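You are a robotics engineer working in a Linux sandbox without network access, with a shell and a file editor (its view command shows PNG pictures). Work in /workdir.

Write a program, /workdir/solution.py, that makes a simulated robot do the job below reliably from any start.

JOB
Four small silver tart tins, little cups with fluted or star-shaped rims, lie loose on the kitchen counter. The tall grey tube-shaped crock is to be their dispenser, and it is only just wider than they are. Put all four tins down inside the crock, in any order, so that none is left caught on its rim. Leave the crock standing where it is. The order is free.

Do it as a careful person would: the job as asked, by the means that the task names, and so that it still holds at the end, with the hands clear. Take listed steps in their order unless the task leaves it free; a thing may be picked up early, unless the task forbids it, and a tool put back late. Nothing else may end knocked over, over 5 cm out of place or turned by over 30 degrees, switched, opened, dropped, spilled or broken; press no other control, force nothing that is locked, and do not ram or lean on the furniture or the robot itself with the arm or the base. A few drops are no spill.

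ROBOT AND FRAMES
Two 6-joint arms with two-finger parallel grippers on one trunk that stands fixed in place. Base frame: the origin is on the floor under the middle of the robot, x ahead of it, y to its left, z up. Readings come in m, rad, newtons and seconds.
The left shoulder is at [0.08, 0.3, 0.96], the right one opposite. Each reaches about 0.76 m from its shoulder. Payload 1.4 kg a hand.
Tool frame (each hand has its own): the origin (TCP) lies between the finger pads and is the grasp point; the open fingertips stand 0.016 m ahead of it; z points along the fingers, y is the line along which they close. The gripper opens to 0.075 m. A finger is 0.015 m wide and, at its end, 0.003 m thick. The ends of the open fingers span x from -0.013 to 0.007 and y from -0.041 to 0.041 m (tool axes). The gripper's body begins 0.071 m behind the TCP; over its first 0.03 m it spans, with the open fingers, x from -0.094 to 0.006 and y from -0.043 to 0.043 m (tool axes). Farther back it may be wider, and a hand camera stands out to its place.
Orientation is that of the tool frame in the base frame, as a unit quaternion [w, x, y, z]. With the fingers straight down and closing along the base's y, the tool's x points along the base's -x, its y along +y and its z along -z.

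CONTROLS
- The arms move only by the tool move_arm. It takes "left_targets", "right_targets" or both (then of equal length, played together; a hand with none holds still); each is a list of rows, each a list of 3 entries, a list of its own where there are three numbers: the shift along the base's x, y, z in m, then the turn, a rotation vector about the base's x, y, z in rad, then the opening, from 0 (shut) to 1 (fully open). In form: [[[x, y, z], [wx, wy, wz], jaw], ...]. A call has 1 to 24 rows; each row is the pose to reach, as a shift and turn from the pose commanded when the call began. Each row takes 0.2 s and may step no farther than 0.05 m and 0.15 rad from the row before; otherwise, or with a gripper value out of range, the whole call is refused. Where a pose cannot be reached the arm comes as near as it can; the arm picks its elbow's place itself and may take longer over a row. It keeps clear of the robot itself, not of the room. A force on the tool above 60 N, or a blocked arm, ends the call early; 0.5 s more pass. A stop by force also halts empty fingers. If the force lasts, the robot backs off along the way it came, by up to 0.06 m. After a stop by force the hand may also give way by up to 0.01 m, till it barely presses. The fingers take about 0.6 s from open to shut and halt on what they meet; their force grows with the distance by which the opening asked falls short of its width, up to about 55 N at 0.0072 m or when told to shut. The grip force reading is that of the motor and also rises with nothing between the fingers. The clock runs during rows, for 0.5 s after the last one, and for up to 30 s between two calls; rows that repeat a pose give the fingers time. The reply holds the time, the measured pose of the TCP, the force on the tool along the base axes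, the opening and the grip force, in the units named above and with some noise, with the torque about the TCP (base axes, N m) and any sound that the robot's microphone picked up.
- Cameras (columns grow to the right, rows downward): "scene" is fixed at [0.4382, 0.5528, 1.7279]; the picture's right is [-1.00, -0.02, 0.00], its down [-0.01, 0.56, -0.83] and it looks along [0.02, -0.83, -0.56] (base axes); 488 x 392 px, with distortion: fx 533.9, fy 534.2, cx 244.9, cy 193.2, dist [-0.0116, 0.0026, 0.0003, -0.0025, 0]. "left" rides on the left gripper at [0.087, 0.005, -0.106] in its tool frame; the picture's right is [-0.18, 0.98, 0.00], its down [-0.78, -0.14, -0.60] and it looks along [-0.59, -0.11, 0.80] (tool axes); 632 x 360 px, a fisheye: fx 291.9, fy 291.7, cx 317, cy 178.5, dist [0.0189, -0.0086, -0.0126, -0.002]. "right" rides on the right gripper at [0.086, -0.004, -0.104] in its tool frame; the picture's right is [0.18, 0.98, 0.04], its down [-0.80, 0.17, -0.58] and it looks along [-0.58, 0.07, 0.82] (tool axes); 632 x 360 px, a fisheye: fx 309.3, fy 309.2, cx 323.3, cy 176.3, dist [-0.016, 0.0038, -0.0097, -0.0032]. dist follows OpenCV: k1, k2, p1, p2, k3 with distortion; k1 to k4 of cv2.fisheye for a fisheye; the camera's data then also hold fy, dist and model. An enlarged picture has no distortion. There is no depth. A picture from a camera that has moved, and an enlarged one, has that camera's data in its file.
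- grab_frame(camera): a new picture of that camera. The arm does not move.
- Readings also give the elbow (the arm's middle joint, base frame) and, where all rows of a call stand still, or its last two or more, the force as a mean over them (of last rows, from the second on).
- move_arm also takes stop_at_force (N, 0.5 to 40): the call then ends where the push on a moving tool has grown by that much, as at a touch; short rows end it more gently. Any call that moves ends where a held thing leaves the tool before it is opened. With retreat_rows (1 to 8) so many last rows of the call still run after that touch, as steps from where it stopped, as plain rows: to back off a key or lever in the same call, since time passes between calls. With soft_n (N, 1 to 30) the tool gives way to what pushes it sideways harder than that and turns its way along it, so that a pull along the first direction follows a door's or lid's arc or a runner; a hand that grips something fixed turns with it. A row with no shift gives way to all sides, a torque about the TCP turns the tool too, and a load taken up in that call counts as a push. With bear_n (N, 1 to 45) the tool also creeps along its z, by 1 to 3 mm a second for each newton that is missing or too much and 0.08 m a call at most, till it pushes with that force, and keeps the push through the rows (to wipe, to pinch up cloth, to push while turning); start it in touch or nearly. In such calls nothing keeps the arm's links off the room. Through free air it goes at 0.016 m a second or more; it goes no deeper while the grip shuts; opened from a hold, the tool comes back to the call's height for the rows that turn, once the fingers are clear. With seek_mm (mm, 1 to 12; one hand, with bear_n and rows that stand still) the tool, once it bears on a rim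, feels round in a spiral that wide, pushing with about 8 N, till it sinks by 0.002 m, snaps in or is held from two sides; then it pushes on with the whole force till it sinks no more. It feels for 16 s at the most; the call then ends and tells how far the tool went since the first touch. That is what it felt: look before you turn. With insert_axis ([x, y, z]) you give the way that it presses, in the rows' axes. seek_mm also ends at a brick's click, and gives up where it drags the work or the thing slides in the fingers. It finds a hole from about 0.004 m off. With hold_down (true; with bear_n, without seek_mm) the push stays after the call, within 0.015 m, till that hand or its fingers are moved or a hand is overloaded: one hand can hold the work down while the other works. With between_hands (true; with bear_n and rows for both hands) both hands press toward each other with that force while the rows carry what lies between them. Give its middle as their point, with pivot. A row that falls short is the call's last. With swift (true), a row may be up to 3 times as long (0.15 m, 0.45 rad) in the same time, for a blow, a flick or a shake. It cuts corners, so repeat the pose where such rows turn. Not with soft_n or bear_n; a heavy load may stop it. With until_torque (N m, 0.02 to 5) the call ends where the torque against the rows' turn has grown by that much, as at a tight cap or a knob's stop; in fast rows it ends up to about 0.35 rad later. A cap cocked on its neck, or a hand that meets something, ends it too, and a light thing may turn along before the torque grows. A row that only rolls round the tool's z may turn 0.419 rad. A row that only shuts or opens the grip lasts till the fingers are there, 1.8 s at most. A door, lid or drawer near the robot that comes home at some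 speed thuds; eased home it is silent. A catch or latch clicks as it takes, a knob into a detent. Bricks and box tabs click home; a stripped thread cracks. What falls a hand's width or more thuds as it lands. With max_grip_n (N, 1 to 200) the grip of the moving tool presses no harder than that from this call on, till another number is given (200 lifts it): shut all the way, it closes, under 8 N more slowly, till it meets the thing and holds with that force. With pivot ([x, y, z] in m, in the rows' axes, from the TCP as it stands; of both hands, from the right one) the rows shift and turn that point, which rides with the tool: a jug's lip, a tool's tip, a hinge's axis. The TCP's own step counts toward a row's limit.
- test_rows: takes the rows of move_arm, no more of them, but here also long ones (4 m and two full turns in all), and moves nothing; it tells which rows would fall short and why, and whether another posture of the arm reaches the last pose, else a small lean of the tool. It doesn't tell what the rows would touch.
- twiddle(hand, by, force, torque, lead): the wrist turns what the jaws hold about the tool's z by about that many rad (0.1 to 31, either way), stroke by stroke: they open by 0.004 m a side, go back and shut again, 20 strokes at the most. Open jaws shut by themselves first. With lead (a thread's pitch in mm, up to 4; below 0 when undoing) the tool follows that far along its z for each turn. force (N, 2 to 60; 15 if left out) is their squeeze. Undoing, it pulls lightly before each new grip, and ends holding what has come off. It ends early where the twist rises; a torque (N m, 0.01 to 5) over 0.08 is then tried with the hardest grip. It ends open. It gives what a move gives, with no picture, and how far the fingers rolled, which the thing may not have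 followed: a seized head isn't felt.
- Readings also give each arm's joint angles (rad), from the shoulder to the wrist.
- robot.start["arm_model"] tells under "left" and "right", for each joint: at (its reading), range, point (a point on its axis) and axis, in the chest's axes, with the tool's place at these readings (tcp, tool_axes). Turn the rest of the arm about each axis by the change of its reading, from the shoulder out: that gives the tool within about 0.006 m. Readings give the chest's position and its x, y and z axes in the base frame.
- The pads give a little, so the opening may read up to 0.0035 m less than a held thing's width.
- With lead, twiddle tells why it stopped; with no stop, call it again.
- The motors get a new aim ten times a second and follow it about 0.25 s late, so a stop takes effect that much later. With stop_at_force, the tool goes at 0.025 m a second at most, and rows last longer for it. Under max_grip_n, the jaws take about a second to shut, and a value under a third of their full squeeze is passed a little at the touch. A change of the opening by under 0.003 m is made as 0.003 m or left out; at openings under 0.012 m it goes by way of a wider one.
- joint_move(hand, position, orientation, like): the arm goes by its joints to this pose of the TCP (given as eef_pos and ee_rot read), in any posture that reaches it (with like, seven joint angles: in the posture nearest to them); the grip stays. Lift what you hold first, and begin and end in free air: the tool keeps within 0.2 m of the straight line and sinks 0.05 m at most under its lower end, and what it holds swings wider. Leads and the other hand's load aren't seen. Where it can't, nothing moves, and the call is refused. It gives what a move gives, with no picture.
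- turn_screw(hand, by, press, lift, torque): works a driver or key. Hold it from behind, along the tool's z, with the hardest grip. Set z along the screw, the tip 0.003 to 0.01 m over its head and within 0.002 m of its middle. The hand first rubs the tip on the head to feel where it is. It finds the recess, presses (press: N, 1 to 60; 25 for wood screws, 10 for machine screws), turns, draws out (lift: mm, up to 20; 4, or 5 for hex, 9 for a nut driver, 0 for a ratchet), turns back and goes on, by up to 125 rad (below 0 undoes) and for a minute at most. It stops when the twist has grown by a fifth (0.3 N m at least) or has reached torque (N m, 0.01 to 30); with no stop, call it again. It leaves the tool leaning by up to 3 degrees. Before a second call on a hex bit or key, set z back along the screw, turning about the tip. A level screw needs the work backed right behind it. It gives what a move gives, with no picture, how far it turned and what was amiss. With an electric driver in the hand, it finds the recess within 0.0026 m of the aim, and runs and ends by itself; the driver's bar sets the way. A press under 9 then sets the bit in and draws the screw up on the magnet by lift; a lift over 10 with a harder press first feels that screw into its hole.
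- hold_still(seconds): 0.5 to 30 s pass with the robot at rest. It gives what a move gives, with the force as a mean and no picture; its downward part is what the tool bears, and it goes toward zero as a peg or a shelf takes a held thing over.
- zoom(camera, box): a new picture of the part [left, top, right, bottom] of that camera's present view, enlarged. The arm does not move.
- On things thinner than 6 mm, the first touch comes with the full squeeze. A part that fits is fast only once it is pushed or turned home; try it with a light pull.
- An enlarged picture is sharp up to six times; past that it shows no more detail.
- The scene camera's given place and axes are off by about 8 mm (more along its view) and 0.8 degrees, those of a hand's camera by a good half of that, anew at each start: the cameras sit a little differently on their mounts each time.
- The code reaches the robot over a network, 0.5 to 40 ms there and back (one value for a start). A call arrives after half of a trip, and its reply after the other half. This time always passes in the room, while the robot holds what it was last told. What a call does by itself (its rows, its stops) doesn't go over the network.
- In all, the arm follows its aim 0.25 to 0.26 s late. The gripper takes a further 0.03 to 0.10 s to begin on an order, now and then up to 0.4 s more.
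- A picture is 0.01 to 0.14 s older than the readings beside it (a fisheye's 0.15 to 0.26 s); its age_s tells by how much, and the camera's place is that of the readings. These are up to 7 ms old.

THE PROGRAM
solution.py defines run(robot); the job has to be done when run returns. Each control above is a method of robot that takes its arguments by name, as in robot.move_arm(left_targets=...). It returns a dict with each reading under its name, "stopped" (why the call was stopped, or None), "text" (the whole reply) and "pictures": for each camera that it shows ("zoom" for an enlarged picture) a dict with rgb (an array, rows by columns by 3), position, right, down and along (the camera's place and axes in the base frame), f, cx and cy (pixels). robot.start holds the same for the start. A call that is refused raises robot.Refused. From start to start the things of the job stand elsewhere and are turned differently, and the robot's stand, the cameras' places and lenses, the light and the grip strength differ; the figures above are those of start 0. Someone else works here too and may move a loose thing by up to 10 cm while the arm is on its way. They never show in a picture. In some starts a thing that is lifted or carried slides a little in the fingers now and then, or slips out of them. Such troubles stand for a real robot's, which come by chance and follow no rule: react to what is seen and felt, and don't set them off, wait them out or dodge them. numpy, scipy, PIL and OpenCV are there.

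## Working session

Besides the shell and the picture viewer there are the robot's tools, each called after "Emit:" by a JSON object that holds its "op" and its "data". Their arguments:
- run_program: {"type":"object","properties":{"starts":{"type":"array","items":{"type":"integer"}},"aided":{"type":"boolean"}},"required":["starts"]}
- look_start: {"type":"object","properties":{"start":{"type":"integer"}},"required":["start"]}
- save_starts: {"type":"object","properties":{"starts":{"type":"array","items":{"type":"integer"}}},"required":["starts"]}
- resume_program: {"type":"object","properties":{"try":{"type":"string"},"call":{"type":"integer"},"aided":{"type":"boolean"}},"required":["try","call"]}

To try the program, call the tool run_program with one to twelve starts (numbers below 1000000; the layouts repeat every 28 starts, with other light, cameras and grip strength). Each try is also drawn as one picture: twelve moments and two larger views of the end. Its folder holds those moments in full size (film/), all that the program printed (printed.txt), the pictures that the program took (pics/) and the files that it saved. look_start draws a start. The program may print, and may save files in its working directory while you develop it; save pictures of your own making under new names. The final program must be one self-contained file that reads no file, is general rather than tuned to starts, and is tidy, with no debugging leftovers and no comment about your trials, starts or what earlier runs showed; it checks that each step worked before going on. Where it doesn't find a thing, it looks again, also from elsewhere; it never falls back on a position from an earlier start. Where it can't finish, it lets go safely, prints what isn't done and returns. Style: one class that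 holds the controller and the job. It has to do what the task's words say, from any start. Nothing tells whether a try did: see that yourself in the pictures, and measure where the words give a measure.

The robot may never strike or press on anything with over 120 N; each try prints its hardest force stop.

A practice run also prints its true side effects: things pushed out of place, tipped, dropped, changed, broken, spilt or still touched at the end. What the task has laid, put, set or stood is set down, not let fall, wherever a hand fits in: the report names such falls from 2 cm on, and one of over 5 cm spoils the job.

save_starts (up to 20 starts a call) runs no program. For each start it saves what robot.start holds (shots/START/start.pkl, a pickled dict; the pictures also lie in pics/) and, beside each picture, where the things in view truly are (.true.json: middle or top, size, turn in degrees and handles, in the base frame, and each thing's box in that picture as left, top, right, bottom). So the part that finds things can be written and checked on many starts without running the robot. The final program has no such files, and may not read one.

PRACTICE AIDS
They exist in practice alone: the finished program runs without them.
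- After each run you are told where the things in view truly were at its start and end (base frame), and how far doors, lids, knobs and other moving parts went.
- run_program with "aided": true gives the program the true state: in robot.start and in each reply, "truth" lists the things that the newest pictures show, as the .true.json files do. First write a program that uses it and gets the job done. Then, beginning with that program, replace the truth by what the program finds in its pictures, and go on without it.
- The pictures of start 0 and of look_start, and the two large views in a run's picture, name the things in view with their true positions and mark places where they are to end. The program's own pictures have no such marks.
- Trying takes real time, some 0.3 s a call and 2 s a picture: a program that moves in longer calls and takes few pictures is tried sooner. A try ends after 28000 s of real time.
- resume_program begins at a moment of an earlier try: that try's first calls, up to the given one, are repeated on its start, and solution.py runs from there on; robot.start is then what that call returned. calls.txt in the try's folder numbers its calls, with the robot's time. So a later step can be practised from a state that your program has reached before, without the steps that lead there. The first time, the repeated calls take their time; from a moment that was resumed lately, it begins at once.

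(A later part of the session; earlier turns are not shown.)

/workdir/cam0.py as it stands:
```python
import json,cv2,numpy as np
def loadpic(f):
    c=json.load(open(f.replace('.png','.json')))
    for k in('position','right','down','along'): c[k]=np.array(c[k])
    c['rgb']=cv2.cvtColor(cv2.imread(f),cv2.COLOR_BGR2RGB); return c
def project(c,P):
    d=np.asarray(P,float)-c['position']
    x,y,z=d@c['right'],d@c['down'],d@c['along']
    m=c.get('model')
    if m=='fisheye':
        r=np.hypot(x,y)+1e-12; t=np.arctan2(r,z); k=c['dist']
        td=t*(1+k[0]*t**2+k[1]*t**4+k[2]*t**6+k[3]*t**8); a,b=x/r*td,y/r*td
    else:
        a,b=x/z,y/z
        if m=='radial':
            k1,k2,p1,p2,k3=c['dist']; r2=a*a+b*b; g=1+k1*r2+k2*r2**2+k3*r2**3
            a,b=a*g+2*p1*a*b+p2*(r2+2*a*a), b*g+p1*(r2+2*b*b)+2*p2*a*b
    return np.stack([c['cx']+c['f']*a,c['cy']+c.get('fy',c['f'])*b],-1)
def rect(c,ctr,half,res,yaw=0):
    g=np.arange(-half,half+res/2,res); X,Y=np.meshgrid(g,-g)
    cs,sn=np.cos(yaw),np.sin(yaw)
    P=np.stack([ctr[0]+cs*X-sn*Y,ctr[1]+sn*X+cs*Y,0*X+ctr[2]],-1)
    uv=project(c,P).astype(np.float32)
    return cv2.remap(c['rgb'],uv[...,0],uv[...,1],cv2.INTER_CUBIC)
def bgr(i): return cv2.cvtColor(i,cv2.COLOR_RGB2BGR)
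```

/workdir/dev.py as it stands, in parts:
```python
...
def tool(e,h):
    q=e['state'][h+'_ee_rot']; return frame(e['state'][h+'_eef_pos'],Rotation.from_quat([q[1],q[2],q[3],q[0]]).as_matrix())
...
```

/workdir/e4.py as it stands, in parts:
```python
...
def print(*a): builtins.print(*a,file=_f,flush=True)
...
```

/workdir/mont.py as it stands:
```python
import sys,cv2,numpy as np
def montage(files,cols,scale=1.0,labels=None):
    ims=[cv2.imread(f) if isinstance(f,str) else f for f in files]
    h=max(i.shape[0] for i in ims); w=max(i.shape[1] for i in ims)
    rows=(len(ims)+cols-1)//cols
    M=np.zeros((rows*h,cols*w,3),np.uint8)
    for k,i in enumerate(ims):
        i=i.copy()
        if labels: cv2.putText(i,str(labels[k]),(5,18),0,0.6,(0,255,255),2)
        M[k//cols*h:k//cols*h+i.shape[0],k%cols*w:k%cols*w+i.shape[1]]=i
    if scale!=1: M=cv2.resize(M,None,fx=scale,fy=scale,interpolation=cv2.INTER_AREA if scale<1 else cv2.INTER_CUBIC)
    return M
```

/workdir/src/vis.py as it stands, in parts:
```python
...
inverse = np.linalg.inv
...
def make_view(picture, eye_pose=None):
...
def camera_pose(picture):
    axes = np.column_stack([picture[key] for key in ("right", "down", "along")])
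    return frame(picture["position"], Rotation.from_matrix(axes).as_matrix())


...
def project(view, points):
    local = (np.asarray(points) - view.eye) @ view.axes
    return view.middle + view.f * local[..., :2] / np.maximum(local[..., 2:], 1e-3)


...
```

View /workdir/v/z.png

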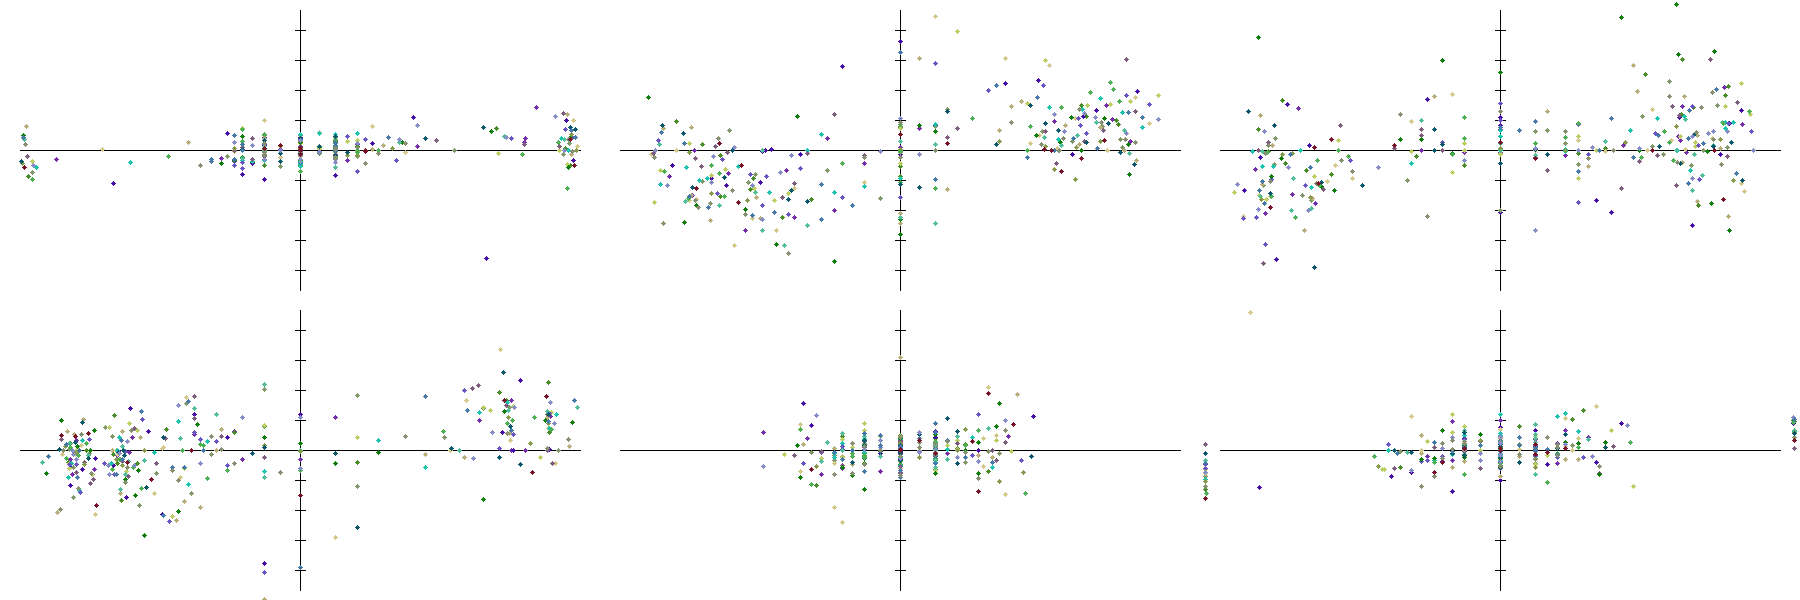

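```bash
cd /workdir && ls && cat src/vis.py && cat dev.py && cat t1.py
```

```text
cam0.py
dev.py
e1.py
e2.py
e3.py
e4.py
kin.py
lib0.py
lib1.py
mont.py
pics
runs
shots
showlog.py
solution.py
src
start0
summ.py
t1.py
t2.py
t2b.py
t3.py
v
from types import SimpleNamespace

import cv2
import numpy as np
from scipy.spatial.transform import Rotation

UP = np.array([0.0, 0.0, 1.0])
TIN_RIMS = {5: (0.432, 0.22), 6: (0.454, 0.12), 10: (0.457, 0.06)}
G = dict(TIN_HEIGHT=0.298, TIN_BASE=0.70, TIN_WALL=0.018, TIN_FLOOR=0.018,
         C_IN=0.60, C_OUT=0.675, C_INZ=0.0, C_OUTZ=0.0, C_BODY=0.68, C_FOOT=0.68, C_H=2.08)


def unit(v):
    v = np.asarray(v, float)
    return v / (np.linalg.norm(v, axis=-1, keepdims=True) + 1e-12)


def turn(vector):
    return Rotation.from_rotvec(vector).as_matrix()


def turn_vector(matrix):
    return Rotation.from_matrix(matrix).as_rotvec()


def frame(position=(0, 0, 0), axes=np.eye(3)):
    pose = np.eye(4)
    pose[:3, :3], pose[:3, 3] = axes, position
    return pose


def place(pose, points):
    return np.asarray(points) @ pose[:3, :3].T + pose[:3, 3]


inverse = np.linalg.inv


def ring(radius, height, count=30):
    angle = np.arange(count) * 2 * np.pi / count
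    return np.column_stack([radius * np.cos(angle), radius * np.sin(angle), np.full(count, height)])


def along(corners, per_side, closed=True):
    """Points spread over the sides of a polygon, and the sides' directions there."""
    sides = np.roll(corners, -1, 0) - corners
    if not closed:
        corners, sides = corners[:-1], sides[:-1]
    share = ((np.arange(per_side) + 0.5) / per_side)[:, None]
    return (corners[:, None] + share * sides[:, None]).reshape(-1, 3), np.repeat(unit(sides), per_side, 0)


def make_view(picture, eye_pose=None):
    if eye_pose is None:
        eye_pose = camera_pose(picture)
    tone = np.log(picture["rgb"].astype(np.float32) + 30)
    grey = tone.mean(2, keepdims=True)
    tone = cv2.GaussianBlur(grey, (0, 0), 0.8)[..., None] + 2 * cv2.GaussianBlur(tone - grey, (0, 0), 1.3)
    free = np.zeros(tone.shape[:2], np.float32)
    free[3:-3, 3:-3] = 1
    return SimpleNamespace(eye=eye_pose[:3, 3], axes=eye_pose[:3, :3], f=picture["f"], tone=tone, free=free,
                           middle=np.array([picture["cx"], picture["cy"]]), slopes=slope_tensor(tone), rgb=picture["rgb"])


def camera_pose(picture):
    axes = np.column_stack([picture[key] for key in ("right", "down", "along")])
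    return frame(picture["position"], Rotation.from_matrix(axes).as_matrix())


def slope_tensor(tone):
    """Per pixel: edge energy, and the same weighted by cos and sin of twice the edge normal's angle."""
    gx, gy = (cv2.Scharr(tone, cv2.CV_32F, a, 1 - a, scale=1 / 32) for a in (1, 0))
    xx, yy, xy = (gx * gx).mean(2), (gy * gy).mean(2), (gx * gy).mean(2)
    return np.dstack([xx + yy, xx - yy, 2 * xy])


def project(view, points):
    local = (np.asarray(points) - view.eye) @ view.axes
    return view.middle + view.f * local[..., :2] / np.maximum(local[..., 2:], 1e-3)


def sample(image, pixels):
    grid = np.clip(pixels, -9, 9999).astype(np.float32)
    return cv2.remap(image, grid, None, cv2.INTER_LINEAR) if grid.ndim == 3 else sample(image, grid[None])[0]


def tin_radius(lobes, angle):
    mean, wave = TIN_RIMS[lobes]
    return mean * (1 + wave * np.cos(lobes * angle))


def tin_edges(lobes, eye):
    """Visible edges of a tin of width 1 with the middle of its rim at the origin."""
    H, B, W = G['TIN_HEIGHT'], G['TIN_BASE'], G['TIN_WALL']
    radius = tin_radius(lobes, np.arange(30) * np.pi / 15)

    def sides_passed(points):
        ray = points[:, None] + unit(eye - points)[:, None] * np.linspace(0.04, 1, 25)[:, None]
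        wall = tin_radius(lobes, np.arctan2(ray[..., 1], ray[..., 0])) * (1 + (1 - B) * ray[..., 2] / H)
        level = (ray[..., 2] < 0.02) & (ray[..., 2] > -H)
        beyond = np.hypot(ray[..., 0], ray[..., 1]) - wall
        return (level & (beyond < 0.005)).any(1), (level & (beyond > -W - 0.005)).any(1)

    outer, way = along(ring(radius, 0), 3)
    base, base_way = along(ring(radius * B, -H), 1)
    shown = ~sides_passed(base)[0]
    edges = [np.stack([base, base, base_way], 1)[shown]]
    if eye[2] > 0:
        floor, floor_way = along(ring(radius * B - W, G['TIN_FLOOR'] - H), 2)
        edges.append(np.stack([outer, along(ring(radius - W, 0), 3)[0], way], 1))
        edges.append(np.stack([floor, floor, floor_way], 1)[~sides_passed(floor)[1]])
    else:
        edges.append(np.stack([outer, outer, way], 1)[~sides_passed(outer)[0]])
    return np.concatenate(edges)


def crock_edges(eye):
    """Visible edges of the crock, in tin widths, with the middle of its mouth at the origin."""
    inner, way = along(ring(G['C_IN'], G['C_INZ'], 72), 1)
    outer = along(ring(G['C_OUT'], G['C_OUTZ'], 72), 1)[0]
    foot = along(ring(G['C_FOOT'], -G['C_H'], 72), 1)[0]
    front = foot[:, :2] @ eye[:2] > G['C_FOOT'] ** 2
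    edges = [np.stack([inner, inner, way], 1), np.stack([inner, outer, way], 1), np.stack([foot, foot, way], 1)[front][::2]]
    spread = np.arccos(min(1, G['C_BODY'] / np.hypot(*eye[:2])))
    for angle in np.arctan2(eye[1], eye[0]) + np.array([-spread, spread]):
        out = np.array([np.cos(angle), np.sin(angle), 0])
        side, side_way = along(np.array([out * G['C_BODY'] - 0.15 * UP, out * G['C_FOOT'] - G['C_H'] * UP]), 16, False)
        edges.append(np.stack([side, side, side_way], 1))
    return np.concatenate(edges)


def edges_of(kind, eye):
    return crock_edges(eye) if kind == 'crock' else tin_edges(kind, eye)


EDGE = 0.012


def edge_profiles(view, edges, steps):
    """How clearly each model edge shows at each sideways pixel step; also the edges' picture normals."""
    first, second = project(view, edges[:, 0]), project(view, edges[:, 1])
    way = unit(project(view, edges[:, 0] + 1e-4 * edges[:, 2]) - first)
    normal = way[:, ::-1] * [1, -1]
    half = np.abs(((second - first) * normal).sum(1)) / 2
    half = np.where(half > 0, np.maximum(half, 1.1), 0)[:, None]
    cos2, sin2 = (normal[:, 0] ** 2 - normal[:, 1] ** 2)[:, None], (2 * normal[:, 0] * normal[:, 1])[:, None]
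    profile = 0
    for side in (-1, 1):
        pixels = (first + second)[:, None] / 2 + (steps + side * half)[..., None] * normal[:, None]
        slopes = sample(view.slopes, pixels)
        energy = 2.5 * (slopes[..., 1] * cos2 + slopes[..., 2] * sin2) - 1.5 * slopes[..., 0]
        profile = profile + np.maximum(energy, 0) ** 0.25 * sample(view.free, pixels) / 2
    return profile ** 2, normal


def edge_peaks(view, edges, reach):
    steps = np.arange(-reach, reach + 0.1, 0.5)
    profile, normal = edge_profiles(view, edges, steps)
    crest = profile >= cv2.dilate(profile, np.ones((1, 5)))
    crest[:, [0, -1]] = False
    rival = cv2.dilate(profile, np.ones((1, 21)))
    return steps, crest * profile ** 2 / (profile ** 2 + EDGE ** 2) * profile / (rival + 1e-9), normal


def shown_edges(view, model, pose, size):
    edges = model(place(inverse(pose), view.eye) / size) @ pose[:3, :3].T
    edges[:, :2] = edges[:, :2] * size + pose[:3, 3]
    shown = sample(view.free, project(view, edges[:, 0])) > 0.9
    return edges[shown], shown.mean()


def fit(view, model, pose, size, slack, reaches=(10, 6, 4)):
    """Moves a model's pose until its edges lie on the picture's. slack: how far (m, rad) it may be off."""
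    start, pose = pose, pose.copy()
    prior = np.diag(np.repeat(slack, 3) ** -2.0)
    for reach in reaches:
        edges, shown = shown_edges(view, model, pose, size)
        if len(edges) < 20:
            return SimpleNamespace(pose=pose, quality=0.0, shown=0.0)
        steps, peaks, normal = edge_peaks(view, edges, reach)
        points = edges[:, :2].mean(1)
        local = (points - view.eye) @ view.axes
        pull = np.column_stack([normal, -(normal * local[:, :2]).sum(1) / local[:, 2]])
        pull = view.f / local[:, 2:] * pull @ view.axes.T
        jacobian = np.hstack([pull, np.cross(points - pose[:3, 3], pull)])
        moved = np.r_[pose[:3, 3] - start[:3, 3], turn_vector(pose[:3, :3] @ start[:3, :3].T)]
        change = np.zeros(6)
        for blur in reach * np.geomspace(0.45, 0.2, 6):
            belief = peaks * np.exp(-0.5 * ((steps - (jacobian @ change)[:, None]) / blur) ** 2)
            mass = belief.sum(1) + 1e-9
            weighted = jacobian.T * (mass / (mass + 0.3) / (2 * blur) ** 2)
            change = np.linalg.solve(weighted @ jacobian + prior, weighted @ (belief @ steps / mass) - prior @ moved)
        pose = frame(pose[:3, 3] + change[:3], turn(change[3:]) @ pose[:3, :3])
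    edges, shown = shown_edges(view, model, pose, size)
    if len(edges) < 20:
        return SimpleNamespace(pose=pose, quality=0.0, shown=0.0)
    steps, peaks, _ = edge_peaks(view, edges, 6)
    support = (peaks * np.exp(-0.5 * (steps / TOL) ** 2)).max(1)
    return SimpleNamespace(pose=pose, quality=support.mean(), shown=shown, edges=edges, support=support)

TOL = 1.0


def plane_field(views, plane, half, cell):
    """Edge directions of the pictures, laid out on a plane as if seen from straight above it."""
    xs, ys = (np.arange(-int(h / cell), int(h / cell) + 1) * cell for h in half)
    grid = place(plane, np.dstack([*np.meshgrid(xs, ys), np.zeros((len(ys), len(xs)))]))
    field = np.zeros((len(ys), len(xs), 2), np.float32)
    for view in views:
        pixels = project(view, grid)
        free = cv2.erode(sample(view.free, pixels), np.ones((5, 5))) > 0.9
        per_cell = cell * view.f / np.linalg.norm(plane[:3, 3] - view.eye)
        tone = cv2.GaussianBlur(view.tone, (0, 0), max(0.3, 0.35 * per_cell))
        slopes = cv2.GaussianBlur(slope_tensor(sample(tone, pixels)), (0, 0), 0.7)
        level = slopes[..., 0] + 0.5 * cv2.GaussianBlur(slopes[..., 0], (0, 0), 2.5) + (1.5 * EDGE) ** 2
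        field[free] = (slopes[..., 1:] / level[..., None])[free]
    return cv2.GaussianBlur(field, (0, 0), 0.7), grid


def outlines(kind):
    """The rim of a kind of thing in all its distinct turns: (turn, points, directions)."""
    if kind == 'crock':
        return [(0.0, *(np.vstack(part) for part in zip(*(along(ring(r, 0, 90), 1) for r in (G['C_IN'], G['C_IN'], G['C_OUT'])))))]
    points, ways = along(ring(tin_radius(kind, np.arange(30) * np.pi / 15) - G['TIN_WALL'] / 2, 0), 4)
    yaws = np.linspace(0, 2 * np.pi / kind, 60 // kind, endpoint=False)
    return [(yaw, points @ turn(yaw * UP).T, ways @ turn(yaw * UP).T) for yaw in yaws]


def search_plane(views, plane, half, kinds, size, scales, count):
    """The likeliest rims in a plane: (score, kind, pose), each at the depth at which it has the given size."""
    cell = size / 60
    field, grid = plane_field(views, plane, np.add(half, 50 * cell), cell)
    grid = grid[50:-50, 50:-50]
    best, which, shapes = np.full(grid.shape[:2], -1, np.float32), np.zeros(grid.shape[:2], int), []
    for kind in kinds:
        for yaw, points, ways in outlines(kind):
            votes = np.column_stack([ways[:, 1] ** 2 - ways[:, 0] ** 2, -2 * ways[:, 0] * ways[:, 1]]) / len(ways)
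            for scale in scales:
                stamp = np.zeros((101, 101, 2), np.float32)
                cells = np.rint(points * scale * size / cell + 50).astype(int)
                np.add.at(stamp, (cells[:, 1], cells[:, 0]), votes)
                score = cv2.matchTemplate(field, stamp, cv2.TM_CCORR)
                which[score > best] = len(shapes)
                np.maximum(best, score, out=best)
                shapes.append((kind, yaw, scale))
    found, eye = [], views[0].eye
    for _ in range(count):
        row, column = np.unravel_index(best.argmax(), best.shape)
        kind, yaw, scale = shapes[which[row, column]]
        found.append((best[row, column], kind, frame(eye + (grid[row, column] - eye) / scale, plane[:3, :3] @ turn(yaw * UP))))
        cv2.circle(best, (int(column), int(row)), 12, -1, -1)
    return found
import sys,pickle,re,glob,time
sys.path.insert(0,'src')
import vis
from vis import *
from mont import montage
from functools import partial
rad=np.radians
def mouth(cr):
    a=rad(cr['yaw']-90); k=(cr['size'][1]-cr['size'][0])/2
    return np.array([cr['centre'][0]-k*np.cos(a),cr['centre'][1]-k*np.sin(a),cr['foot_top_z'][1]])
def tool(e,h):
    q=e['state'][h+'_ee_rot']; return frame(e['state'][h+'_eef_pos'],Rotation.from_quat([q[1],q[2],q[3],q[0]]).as_matrix())
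def draw(view,res,size=300,pad=1.3,txt=''):
    im=cv2.cvtColor(view.rgb,cv2.COLOR_RGB2BGR)
    if res is None or not hasattr(res,'edges'):
        im=cv2.resize(im,(size,size),interpolation=cv2.INTER_AREA)
    else:
        a=project(view,res.edges[:,0]); b=project(view,res.edges[:,1])
        c=(a.min(0)+a.max(0))/2; k=size/((a.max(0)-a.min(0)).max()*pad)
        M=np.array([[k,0,size/2-k*c[0]],[0,k,size/2-k*c[1]]])
        im=cv2.warpAffine(im,M,(size,size),flags=cv2.INTER_CUBIC)
        for P in (a,b):
            for p,s in zip(P@M[:,:2].T+M[:,2],res.support):
                cv2.circle(im,(int(p[0]*8),int(p[1]*8)),7,(0,255,0) if s>0.4 else (0,0,255),-1,cv2.LINE_AA,3)
    cv2.putText(im,txt,(3,14),0,0.45,(0,0,0),3); cv2.putText(im,txt,(3,14),0,0.45,(0,255,255),1)
    return im
from dev import *
ims=[];data=[]
for s in (55,6,10,12):
    L=pickle.load(open(f'runs/006_start{s}/log.pkl','rb'))
    tr=[e for e in L if e['tag']=='scene:park'][0]['truth']
    tins=[t for t in tr if t['name']=='tart tin']; cr=[t for t in tr if 'crock' in t['name']][0]
    size=cr['size'][2]/2.08
    for e,t in zip([e for e in L if e['tag'] in('scenez:tin','scenez:crock')],tins+[cr]):
        v=make_view(e['pic']); c=np.array(t['centre'][:2]+[t['foot_top_z'][1]]) if t is not cr else mouth(cr)
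        t0=time.time()
        sc,kind,pose=search_plane([v],frame(c),(0.04,0.04),['crock'] if t is cr else [5,6,10],size,[0.96,1,1.04],1)[0]
        t1=time.time()
        r=fit(v,partial(edges_of,kind),pose,size,(0.03,0.05))
        k=np.linalg.norm(c-v.eye)/np.linalg.norm(r.pose[:3,3]-v.eye)
        print(s,kind,'%.2f q %.2f scale %.3f'%(sc,r.quality,k),np.round((v.eye+(r.pose[:3,3]-v.eye)*k-c)*1000),np.degrees(r.pose[:2,2]).round(1),'%.2f %.2f'%(t1-t0,time.time()-t1))
        ims.append(draw(v,r,380,1.15,f'{s} {kind} {r.quality:.2f}')); data.append((e['pic'],kind,r.pose,size,c))
cv2.imwrite('v/z.jpg',montage(ims,5))
pickle.dump(data,open('v/scenefits.pkl','wb'))
```

```bash
cd /workdir && cat lib0.py lib1.py e4.py; cat showlog.py; ls runs
```

```text
import numpy as np, pickle, time, cv2
from scipy.spatial.transform import Rotation as Rot

def unit(v):
    v=np.asarray(v,float); return v/np.linalg.norm(v)
def quatR(q): return Rot.from_quat([q[1],q[2],q[3],q[0]]).as_matrix()
def rv(v): return Rot.from_rotvec(v).as_matrix()
DOWN=np.diag([-1.,1,-1])
BASE={'left':np.array([0.06,0.3,0.96]),'right':np.array([0.06,-0.3,0.96])}
def orient(az,tilt,roll):
    return rv([0,0,az])@rv([0,-tilt,0])@DOWN@rv([0,0,roll])
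def aim(hand,p,tilt,roll):
    """orientation with the wrist straight"""
    d=np.asarray(p)-BASE[hand]
    az=np.arctan2(d[1],d[0])+np.arcsin(0.044*np.sin(roll)/np.hypot(d[0],d[1]))*-1
    return orient(az,tilt,roll)
class Bot:
    def __init__(s,robot):
        s.r=robot; s.last=robot.start; s.log=[]; s.truth=robot.start.get('truth')
        s.scene=robot.start['pictures'].get('scene')
        s.jaw={h:min(1,s.last[h+'_opening']/0.075) for h in BASE}
    def pose(s,h): return np.array(s.last[h+'_eef_pos']),quatR(s.last[h+'_ee_rot'])
    def move(s,h,p=None,R=None,jaw=None,step=0.04,rstep=0.13,hold=0,**kw):
        p0,R0=s.pose(h)
        dp=np.zeros(3) if p is None else np.asarray(p)-p0
        w=np.zeros(3) if R is None else Rot.from_matrix(R@R0.T).as_rotvec()
        if jaw is not None: s.jaw[h]=jaw
        n=max(1,int(np.ceil(max(np.linalg.norm(dp)/step,np.linalg.norm(w)/rstep))))
        k=0
        while k<n:
            m=min(24-hold,n-k)
            rows=[[list(map(float,dp*(i+1)/n)),list(map(float,w*(i+1)/n)),float(s.jaw[h])] for i in range(m)]
            k+=m
            if k==n: rows+=[rows[-1]]*hold
            s.last=s.r.move_arm(**{h+'_targets':rows},**kw)
            if s.last['stopped']:
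                print('STOP',s.last['stopped']); break
        p1,R1=s.pose(h)
        e=p1-(p0+dp); er=Rot.from_matrix(R1@(rv(w)@R0).T).as_rotvec()
        extra=[l for l in s.last['text'].split('\n') if not l.startswith(('time','left','right','chest'))]
        print(f"t={s.last['time']} {h} d={np.round(dp*1000,1)} at {p1} err mm {np.round(e*1000,1)} deg {np.round(np.degrees(er),1)} F {s.last[h+'_contact_force']} open {s.last[h+'_opening']} g {s.last[h+'_grip_force']}",extra or '')
        return s.last
    def settle(s,h,p,R,n=2,**kw):
        for i in range(n): s.move(h,p,R,**kw)
    def keep(s,tag,r,key):
        s.truth=r.get('truth')
        s.log.append(dict(tag=tag,pic=r['pictures'][key],truth=r.get('truth'),state={k:v for k,v in s.last.items() if k not in('pictures','truth','text')}))
        return r['pictures'][key]
    def grab(s,cam,tag=''): return s.keep(cam+':'+tag,s.r.grab_frame(camera=cam),cam)
    def zoom(s,cam,box,tag=''): return s.keep(cam+'z:'+tag,s.r.zoom(camera=cam,box=[int(b) for b in box]),'zoom')
    def szoom(s,p,k=5,tag=''):
        cam=s.scene; d=np.array(p)-cam['position']
        u,v=cam['cx']+cam['f']*d@cam['right']/(d@cam['along']), cam['cy']+cam['f']*d@cam['down']/(d@cam['along'])
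        w,h=int(488/k),int(392/k)
        l,t=int(np.clip(u-w/2,0,488-w)),int(np.clip(v-h/2,0,392-h))
        return s.zoom('scene',[l,t,l+w,t+h],tag)
    def save(s,name='log.pkl'): pickle.dump(s.log,open(name,'wb'))
    def tins(s): return [t for t in s.truth if t['name']=='tart tin']
    def crock(s): return [t for t in s.truth if 'crock' in t['name']][0]
rad=np.radians

class Arm:
    def __init__(s,m,chest):
        s.q0=np.array(m['at']); s.rng=np.array(m['range']); s.pt=np.array(m['point'])+chest; s.ax=np.array(m['axis'])
        s.tcp=np.array(m['tcp'])+chest; s.R0=Rot.from_matrix(np.array(m['tool_axes']).T).as_matrix()
        s.base=np.array([s.pt[0,0],s.pt[0,1],s.pt[1,2]])
        s.out=np.linalg.norm((s.pt[1]-s.base)[:2]); s.l1=np.linalg.norm(s.pt[3]-s.pt[1]); s.l2=np.linalg.norm(s.pt[4]-s.pt[3])
        w=s.pt[6]+s.ax[6]*((s.pt[5]-s.pt[6])@s.ax[6])
        s.wrist=s.R0.T@(w-s.tcp); s.l3=np.linalg.norm(w-s.pt[4])
    def stretch(s,p,R):
        w=p+R@s.wrist; d=w-s.base; f=unit(d*[1,1,0]); n=np.array([-f[1],f[0],0])
        u=unit(R[:,2]-n*(R[:,2]@n)); j=w-u*s.l3
        return s.l1+s.l2-np.linalg.norm(j-s.base-f*s.out)
import builtins
_f=open('out.txt','w')
def print(*a): builtins.print(*a,file=_f,flush=True)
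def near(b,p):
    return min(b.tins(),key=lambda t:np.linalg.norm(np.array(t['centre'])-p))
def mouth(cr):
    a=rad(cr['yaw']-90); k=(cr['size'][1]-cr['size'][0])/2
    return np.array([cr['centre'][0]-k*np.cos(a),cr['centre'][1]-k*np.sin(a),cr['foot_top_z'][1]])
def tiltfor(arm,h,p,roll,lo=26):
    for t in range(lo,80):
        if arm.stretch(p,aim(h,p,rad(t),roll))>0.012: return rad(t)
    return rad(65)
def hz(b,h,tag): b.zoom(h,[156,0,476,320],tag)
class Tap:
    def __init__(s,r): s.r=r; s.calls=[]; s.start=r.start
    def __getattr__(s,k): return getattr(s.r,k)
    def move_arm(s,**kw):
        o=s.r.move_arm(**kw); s.calls.append((kw,{k:v for k,v in o.items() if k not in('pictures','truth')})); return o
def swing(b,h,q,R,**kw):
    p,_=b.pose(h); d0=p-BASE[h]; d1=q-BASE[h]
    m=unit(unit(d0*[1,1,0])+unit(d1*[1,1,0]))*0.33+BASE[h]; m[2]=max(p[2],q[2])
    b.move(h,m,aim(h,m,rad(15),0),**kw); b.move(h,q,R)
def run(robot):
    robot=Tap(robot)
    b=Bot(robot); arms={h:Arm(robot.start['arm_model'][h],np.array(robot.start['chest position'])) for h in BASE}
    for h in BASE:
        p,R=b.pose(h); b.move(h,p+[-0.01,0,0.15]); hz(b,h,'up')
    park={h:BASE[h]+np.array([0.07,np.sign(BASE[h][1])*0.26,0.08]) for h in BASE}
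    for h in BASE:
        swing(b,h,park[h],aim(h,park[h],0,0)); hz(b,h,'park')
    b.grab('scene','park'); tins=b.tins(); cr=b.crock()
    for r in range(3):
        for c in range(3): b.zoom('scene',[c*156,r*125,c*156+176,r*125+142],'tile')
    for t in tins: b.szoom(t['centre'],6,'tin')
    b.szoom(cr['centre'],3.3,'crock')
    for h in BASE:
        arm=arms[h]; top=mouth(cr)
        if np.linalg.norm((top-BASE[h])[:2])>0.72: continue
        t=min(tins,key=lambda t:np.linalg.norm(t['centre']-BASE[h])); c=np.array(t['centre']); tins.remove(t)
        d=c-BASE[h]; e=top-BASE[h]
        roll=rad(90)*(1 if int(c[0]*1000)%2 else -1)
        tilt=tiltfor(arm,h,c-unit(d)*0.028+[0,0,0.02],roll)
        R=aim(h,c,tilt,roll)
        swing(b,h,c-R[:,2]*0.2,R,jaw=0.3); hz(b,h,'far')
        t=near(b,c); c=np.array(t['centre']); d=c-BASE[h]
        tilt=tiltfor(arm,h,c-unit(d)*0.028+[0,0,0.02],roll)
        R=aim(h,c,tilt,roll); f=unit(R[:,2]*[1,1,0])
        g=np.array([c[0],c[1],t['foot_top_z'][1]])-f*(t['size'][0]/2-0.001)
        for k in (0.11,0.045,0.015,0):
            b.move(h,g-R[:,2]*k,R); hz(b,h,'hover')
        b.move(h,g,R)
        b.move(h,jaw=0,max_grip_n=20,hold=3); op=b.last[h+'_opening']
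        p,R=b.pose(h)
        b.move(h,p+[0,0,0.05]); p,R=b.pose(h)
        hz(b,h,'held'); t=near(b,p)
        off=R.T@(np.array(t['centre'])-p)
        print('HELD',h,'tilt',np.degrees(tilt).round(),'open',op,'off',np.round(off*1000,1),'tintilt',t['tilt'])
        b.move(h,p+[0,0,0.13]-f*0.03)
        if op>0.0003:
            b.szoom(top,4,'crock2'); cr=b.crock(); top=mouth(cr)
            tilt=tiltfor(arm,h,top-unit(e)*0.03+[0,0,0.045],roll)
            R=aim(h,top,tilt,roll); f=unit(R[:,2]*[1,1,0])
            b.move(h,top+[0,0,0.07]-f*0.08,R); hz(b,h,'before')
            b.move(h,top+[0,0,0.04]-R@off,R)
            for k in range(2):
                p,_=b.pose(h)
                hz(b,h,'over'); t=near(b,p)
                if b.last[h+'_opening']<0.0003: print('LOST',t); break
                want=p+top-t['centre']; want[2]=p[2]+top[2]+(0.008,-0.012)[k]-(t['centre'][2]-0.01*np.cos(rad(t['tilt']))-0.023*np.sin(rad(t['tilt'])))
                b.settle(h,want,R)
            hz(b,h,'in')
            b.move(h,jaw=0.014/0.075,hold=2)
            p,R=b.pose(h)
            b.move(h,p-R[:,2]*0.05+[0,0,0.01]); hz(b,h,'after')
        swing(b,h,park[h],aim(h,park[h],0,0),jaw=1)
    b.grab('scene','end')
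    b.save(); pickle.dump(({k:v for k,v in robot.start.items() if k!='pictures'},robot.calls),open('calls.pkl','wb'))
import sys,pickle,re
from mont import *
from cam0 import *
L=pickle.load(open(sys.argv[1]+'/log.pkl','rb'))
sel=[(i,e) for i,e in enumerate(L) if re.search(sys.argv[2],f"{i} {e['tag']}")]
cols=int(sys.argv[3]) if len(sys.argv)>3 else 4
M=montage([bgr(e['pic']['rgb']) for i,e in sel],cols,1,[f"{i} {e['tag']}" for i,e in sel])
k=min(1,1900/M.shape[1]); cv2.imwrite('v/z.jpg',cv2.resize(M,None,fx=k,fy=k,interpolation=cv2.INTER_AREA))
003_start17
004_start10
005_start27
006_start10
006_start12
006_start55
006_start6
007_start0
007_start1
007_start11
007_start13
007_start2
007_start20
007_start3
007_start4
007_start5
007_start7
007_start8
007_start9
```

```bash
cd /workdir && python3 showlog.py runs/007_start1 '(left|right)z' 6
```

```text
(no output)
```

View /workdir/v/z.jpg

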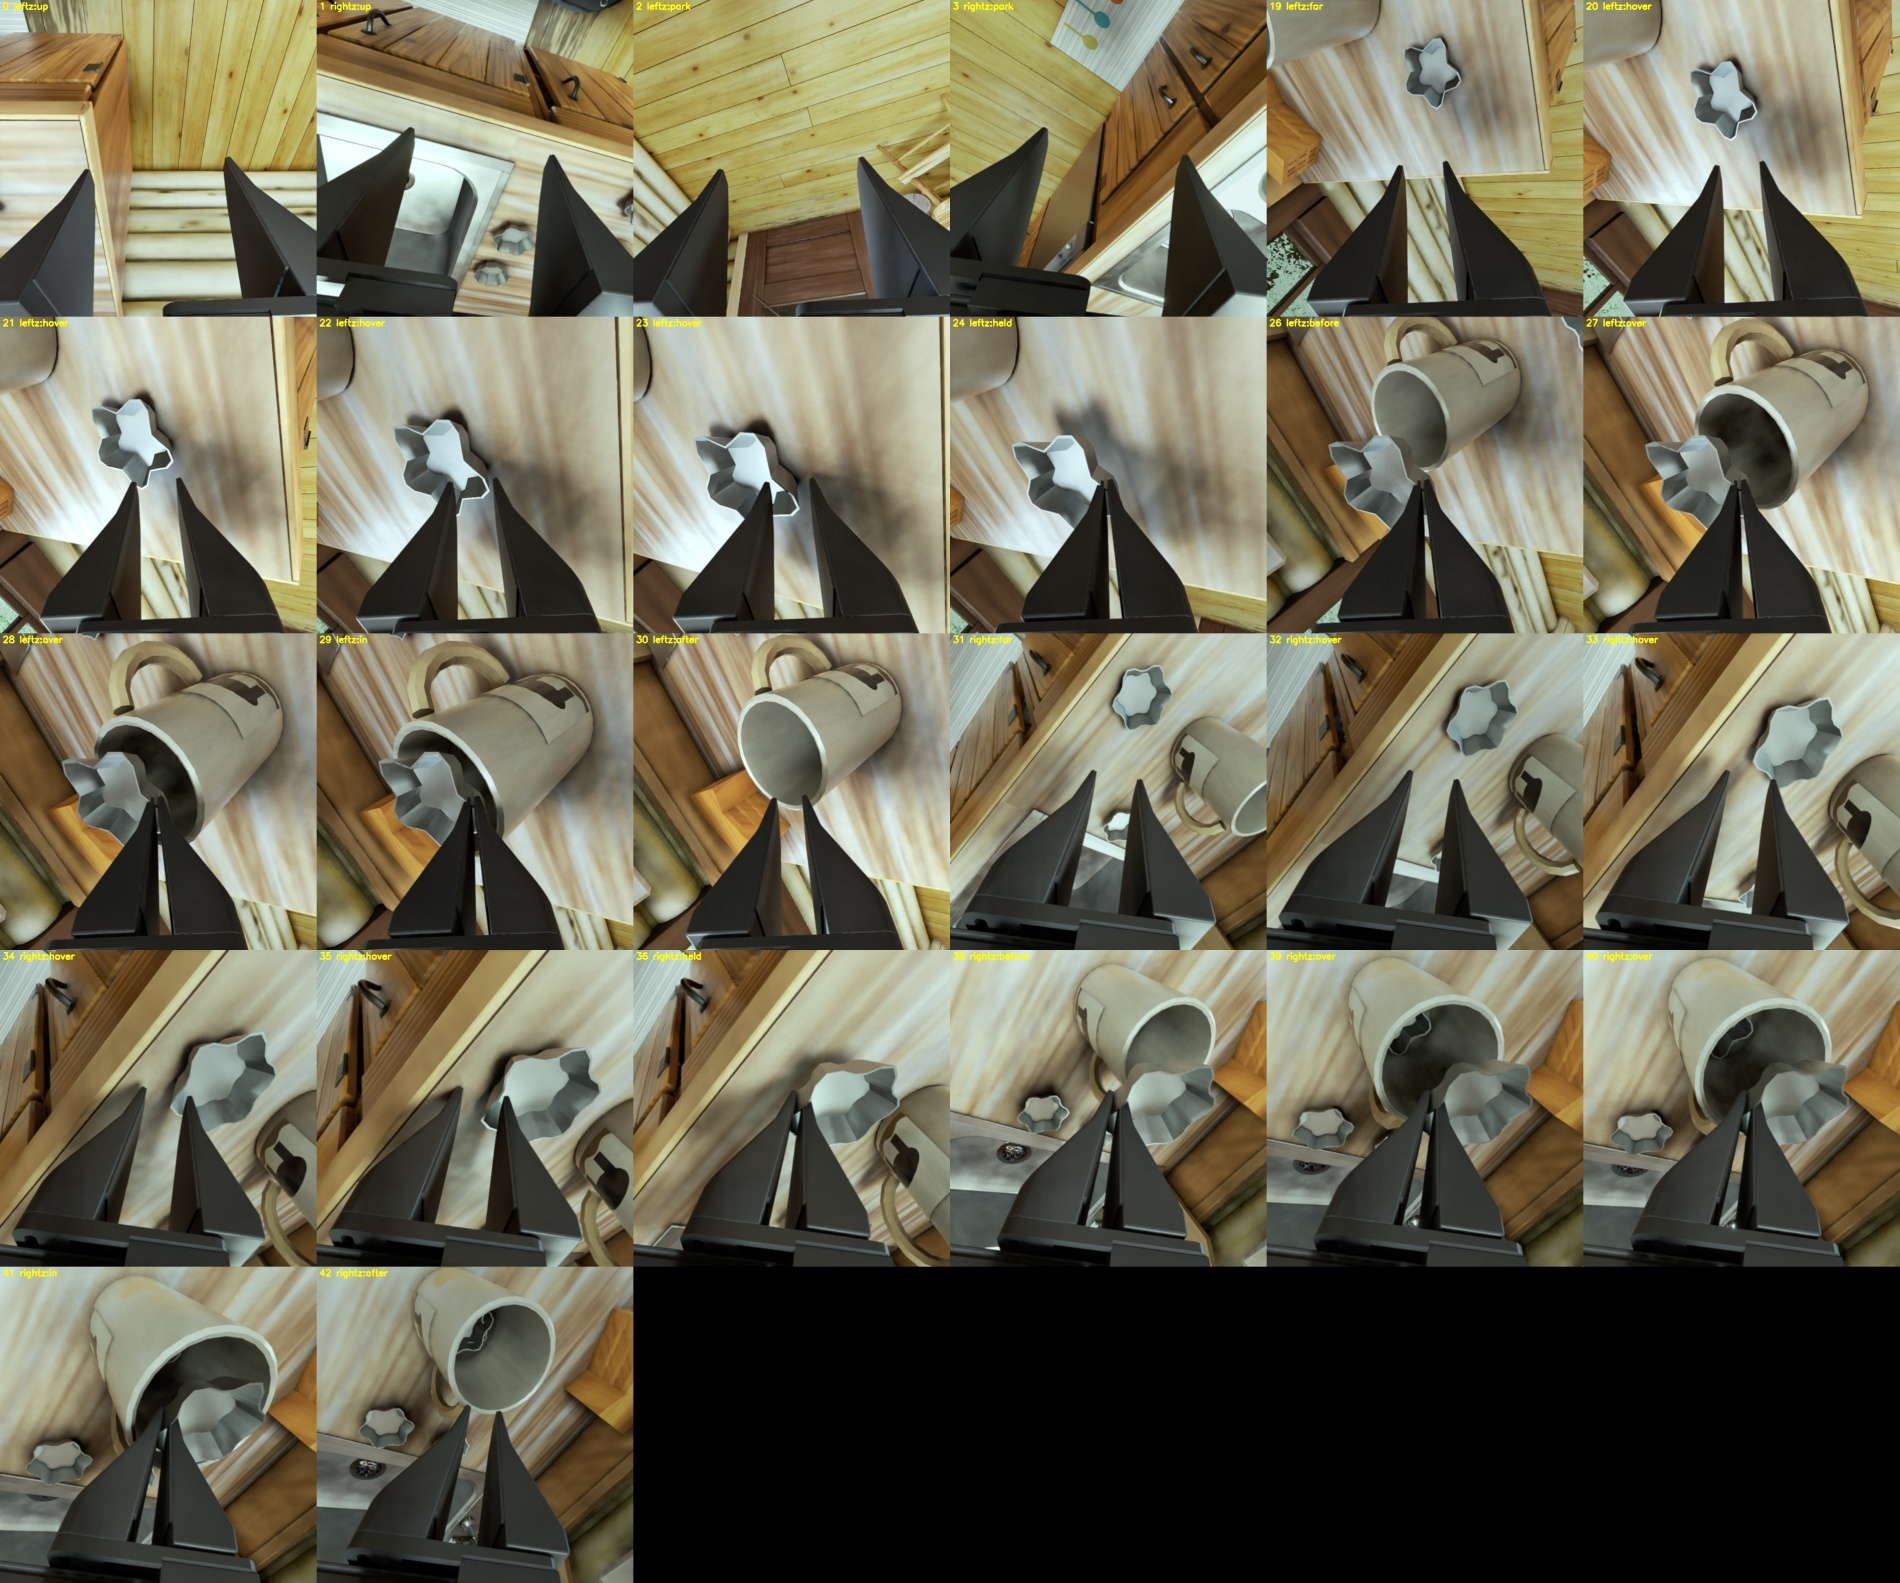

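```bash
cd /workdir && cat > t4.py <<'E'
from dev import *
ims=[]
for s in (0,1,2,3,4,5,7,8,9,11,13,20):
    L=pickle.load(open(f'runs/007_start{s}/log.pkl','rb'))
    for e in L:
        if e['tag'].endswith('z:park'):
            h=e['tag'].split('z')[0]
            X=inverse(tool(e,h))@camera_pose(e['pic'])
            v=make_view(e['pic'],X)
            im=cv2.cvtColor(v.rgb,cv2.COLOR_RGB2BGR)
            im=(255*(im/255.)**0.6).astype(np.uint8)
            o=e['state'][h+'_opening']
            for sg in(-1,1):
                for P in ([0.006,sg*o/2,0.016],[-0.005,sg*o/2,0.016],[0.006,sg*o/2,-0.03]):
                    p=project(v,np.array(P)); cv2.circle(im,(int(p[0]),int(p[1])),3,(0,0,255),-1)
            print(s,h,X[:3,3].round(4),o,round(v.f),v.middle)
            ims.append(cv2.resize(im[150:],None,fx=0.62,fy=0.62,interpolation=cv2.INTER_AREA))
cv2.imwrite('v/z.jpg',montage(ims,5))
E
python3 t4.py
```

```text
0 left [ 0.0871  0.0047 -0.106 ] 0.075 444 [318.4 361.3]
0 right [ 0.0869 -0.0029 -0.1047] 0.075 477 [334.1 356.1]
1 left [ 0.0791  0.0053 -0.1027] 0.075 479 [304.6 384.8]
1 right [ 0.0797 -0.0053 -0.1037] 0.075 477 [346.1 364.3]
2 left [ 0.0771  0.0041 -0.1026] 0.0751 504 [332.7 370.3]
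2 right [ 0.083  -0.0042 -0.1058] 0.0751 441 [335.7 358. ]
3 left [ 0.0808  0.0069 -0.1076] 0.075 438 [288.7 380.5]
3 right [ 0.0863 -0.0008 -0.1027] 0.075 493 [325.2 354.3]
4 left [ 0.0795  0.0116 -0.1055] 0.075 521 [300.2 365.9]
4 right [ 0.0863 -0.0074 -0.1061] 0.075 487 [304.8 362.8]
5 left [ 0.0864  0.0073 -0.1076] 0.075 481 [299.2 374.2]
5 right [ 0.08   -0.0052 -0.1035] 0.075 501 [320.3 353.6]
7 left [ 0.0868  0.005  -0.1068] 0.075 511 [334.8 359.8]
7 right [ 0.089  -0.0053 -0.1081] 0.075 422 [301.8 390.6]
8 left [ 0.0842  0.0042 -0.1018] 0.075 439 [282.  370.3]
8 right [ 0.0829 -0.0129 -0.1079] 0.075 457 [318.4 339.5]
9 left [ 0.0882  0.0131 -0.1072] 0.0751 444 [332.3 374.3]
9 right [ 0.0826 -0.0038 -0.1078] 0.0751 488 [291.7 386.9]
11 left [ 0.0838  0.0145 -0.1068] 0.0749 503 [306.2 349.5]
11 right [ 0.0823 -0.0026 -0.1056] 0.0749 471 [353.6 369.4]
13 left [ 0.0854  0.0095 -0.1037] 0.075 454 [319.9 375.1]
13 right [ 0.078  -0.0087 -0.1028] 0.075 416 [324.  365.5]
20 left [ 0.0871  0.0097 -0.1072] 0.0749 437 [314.8 379.6]
20 right [ 0.0869 -0.0069 -0.1055] 0.0749 443 [298.1 355.3]
```

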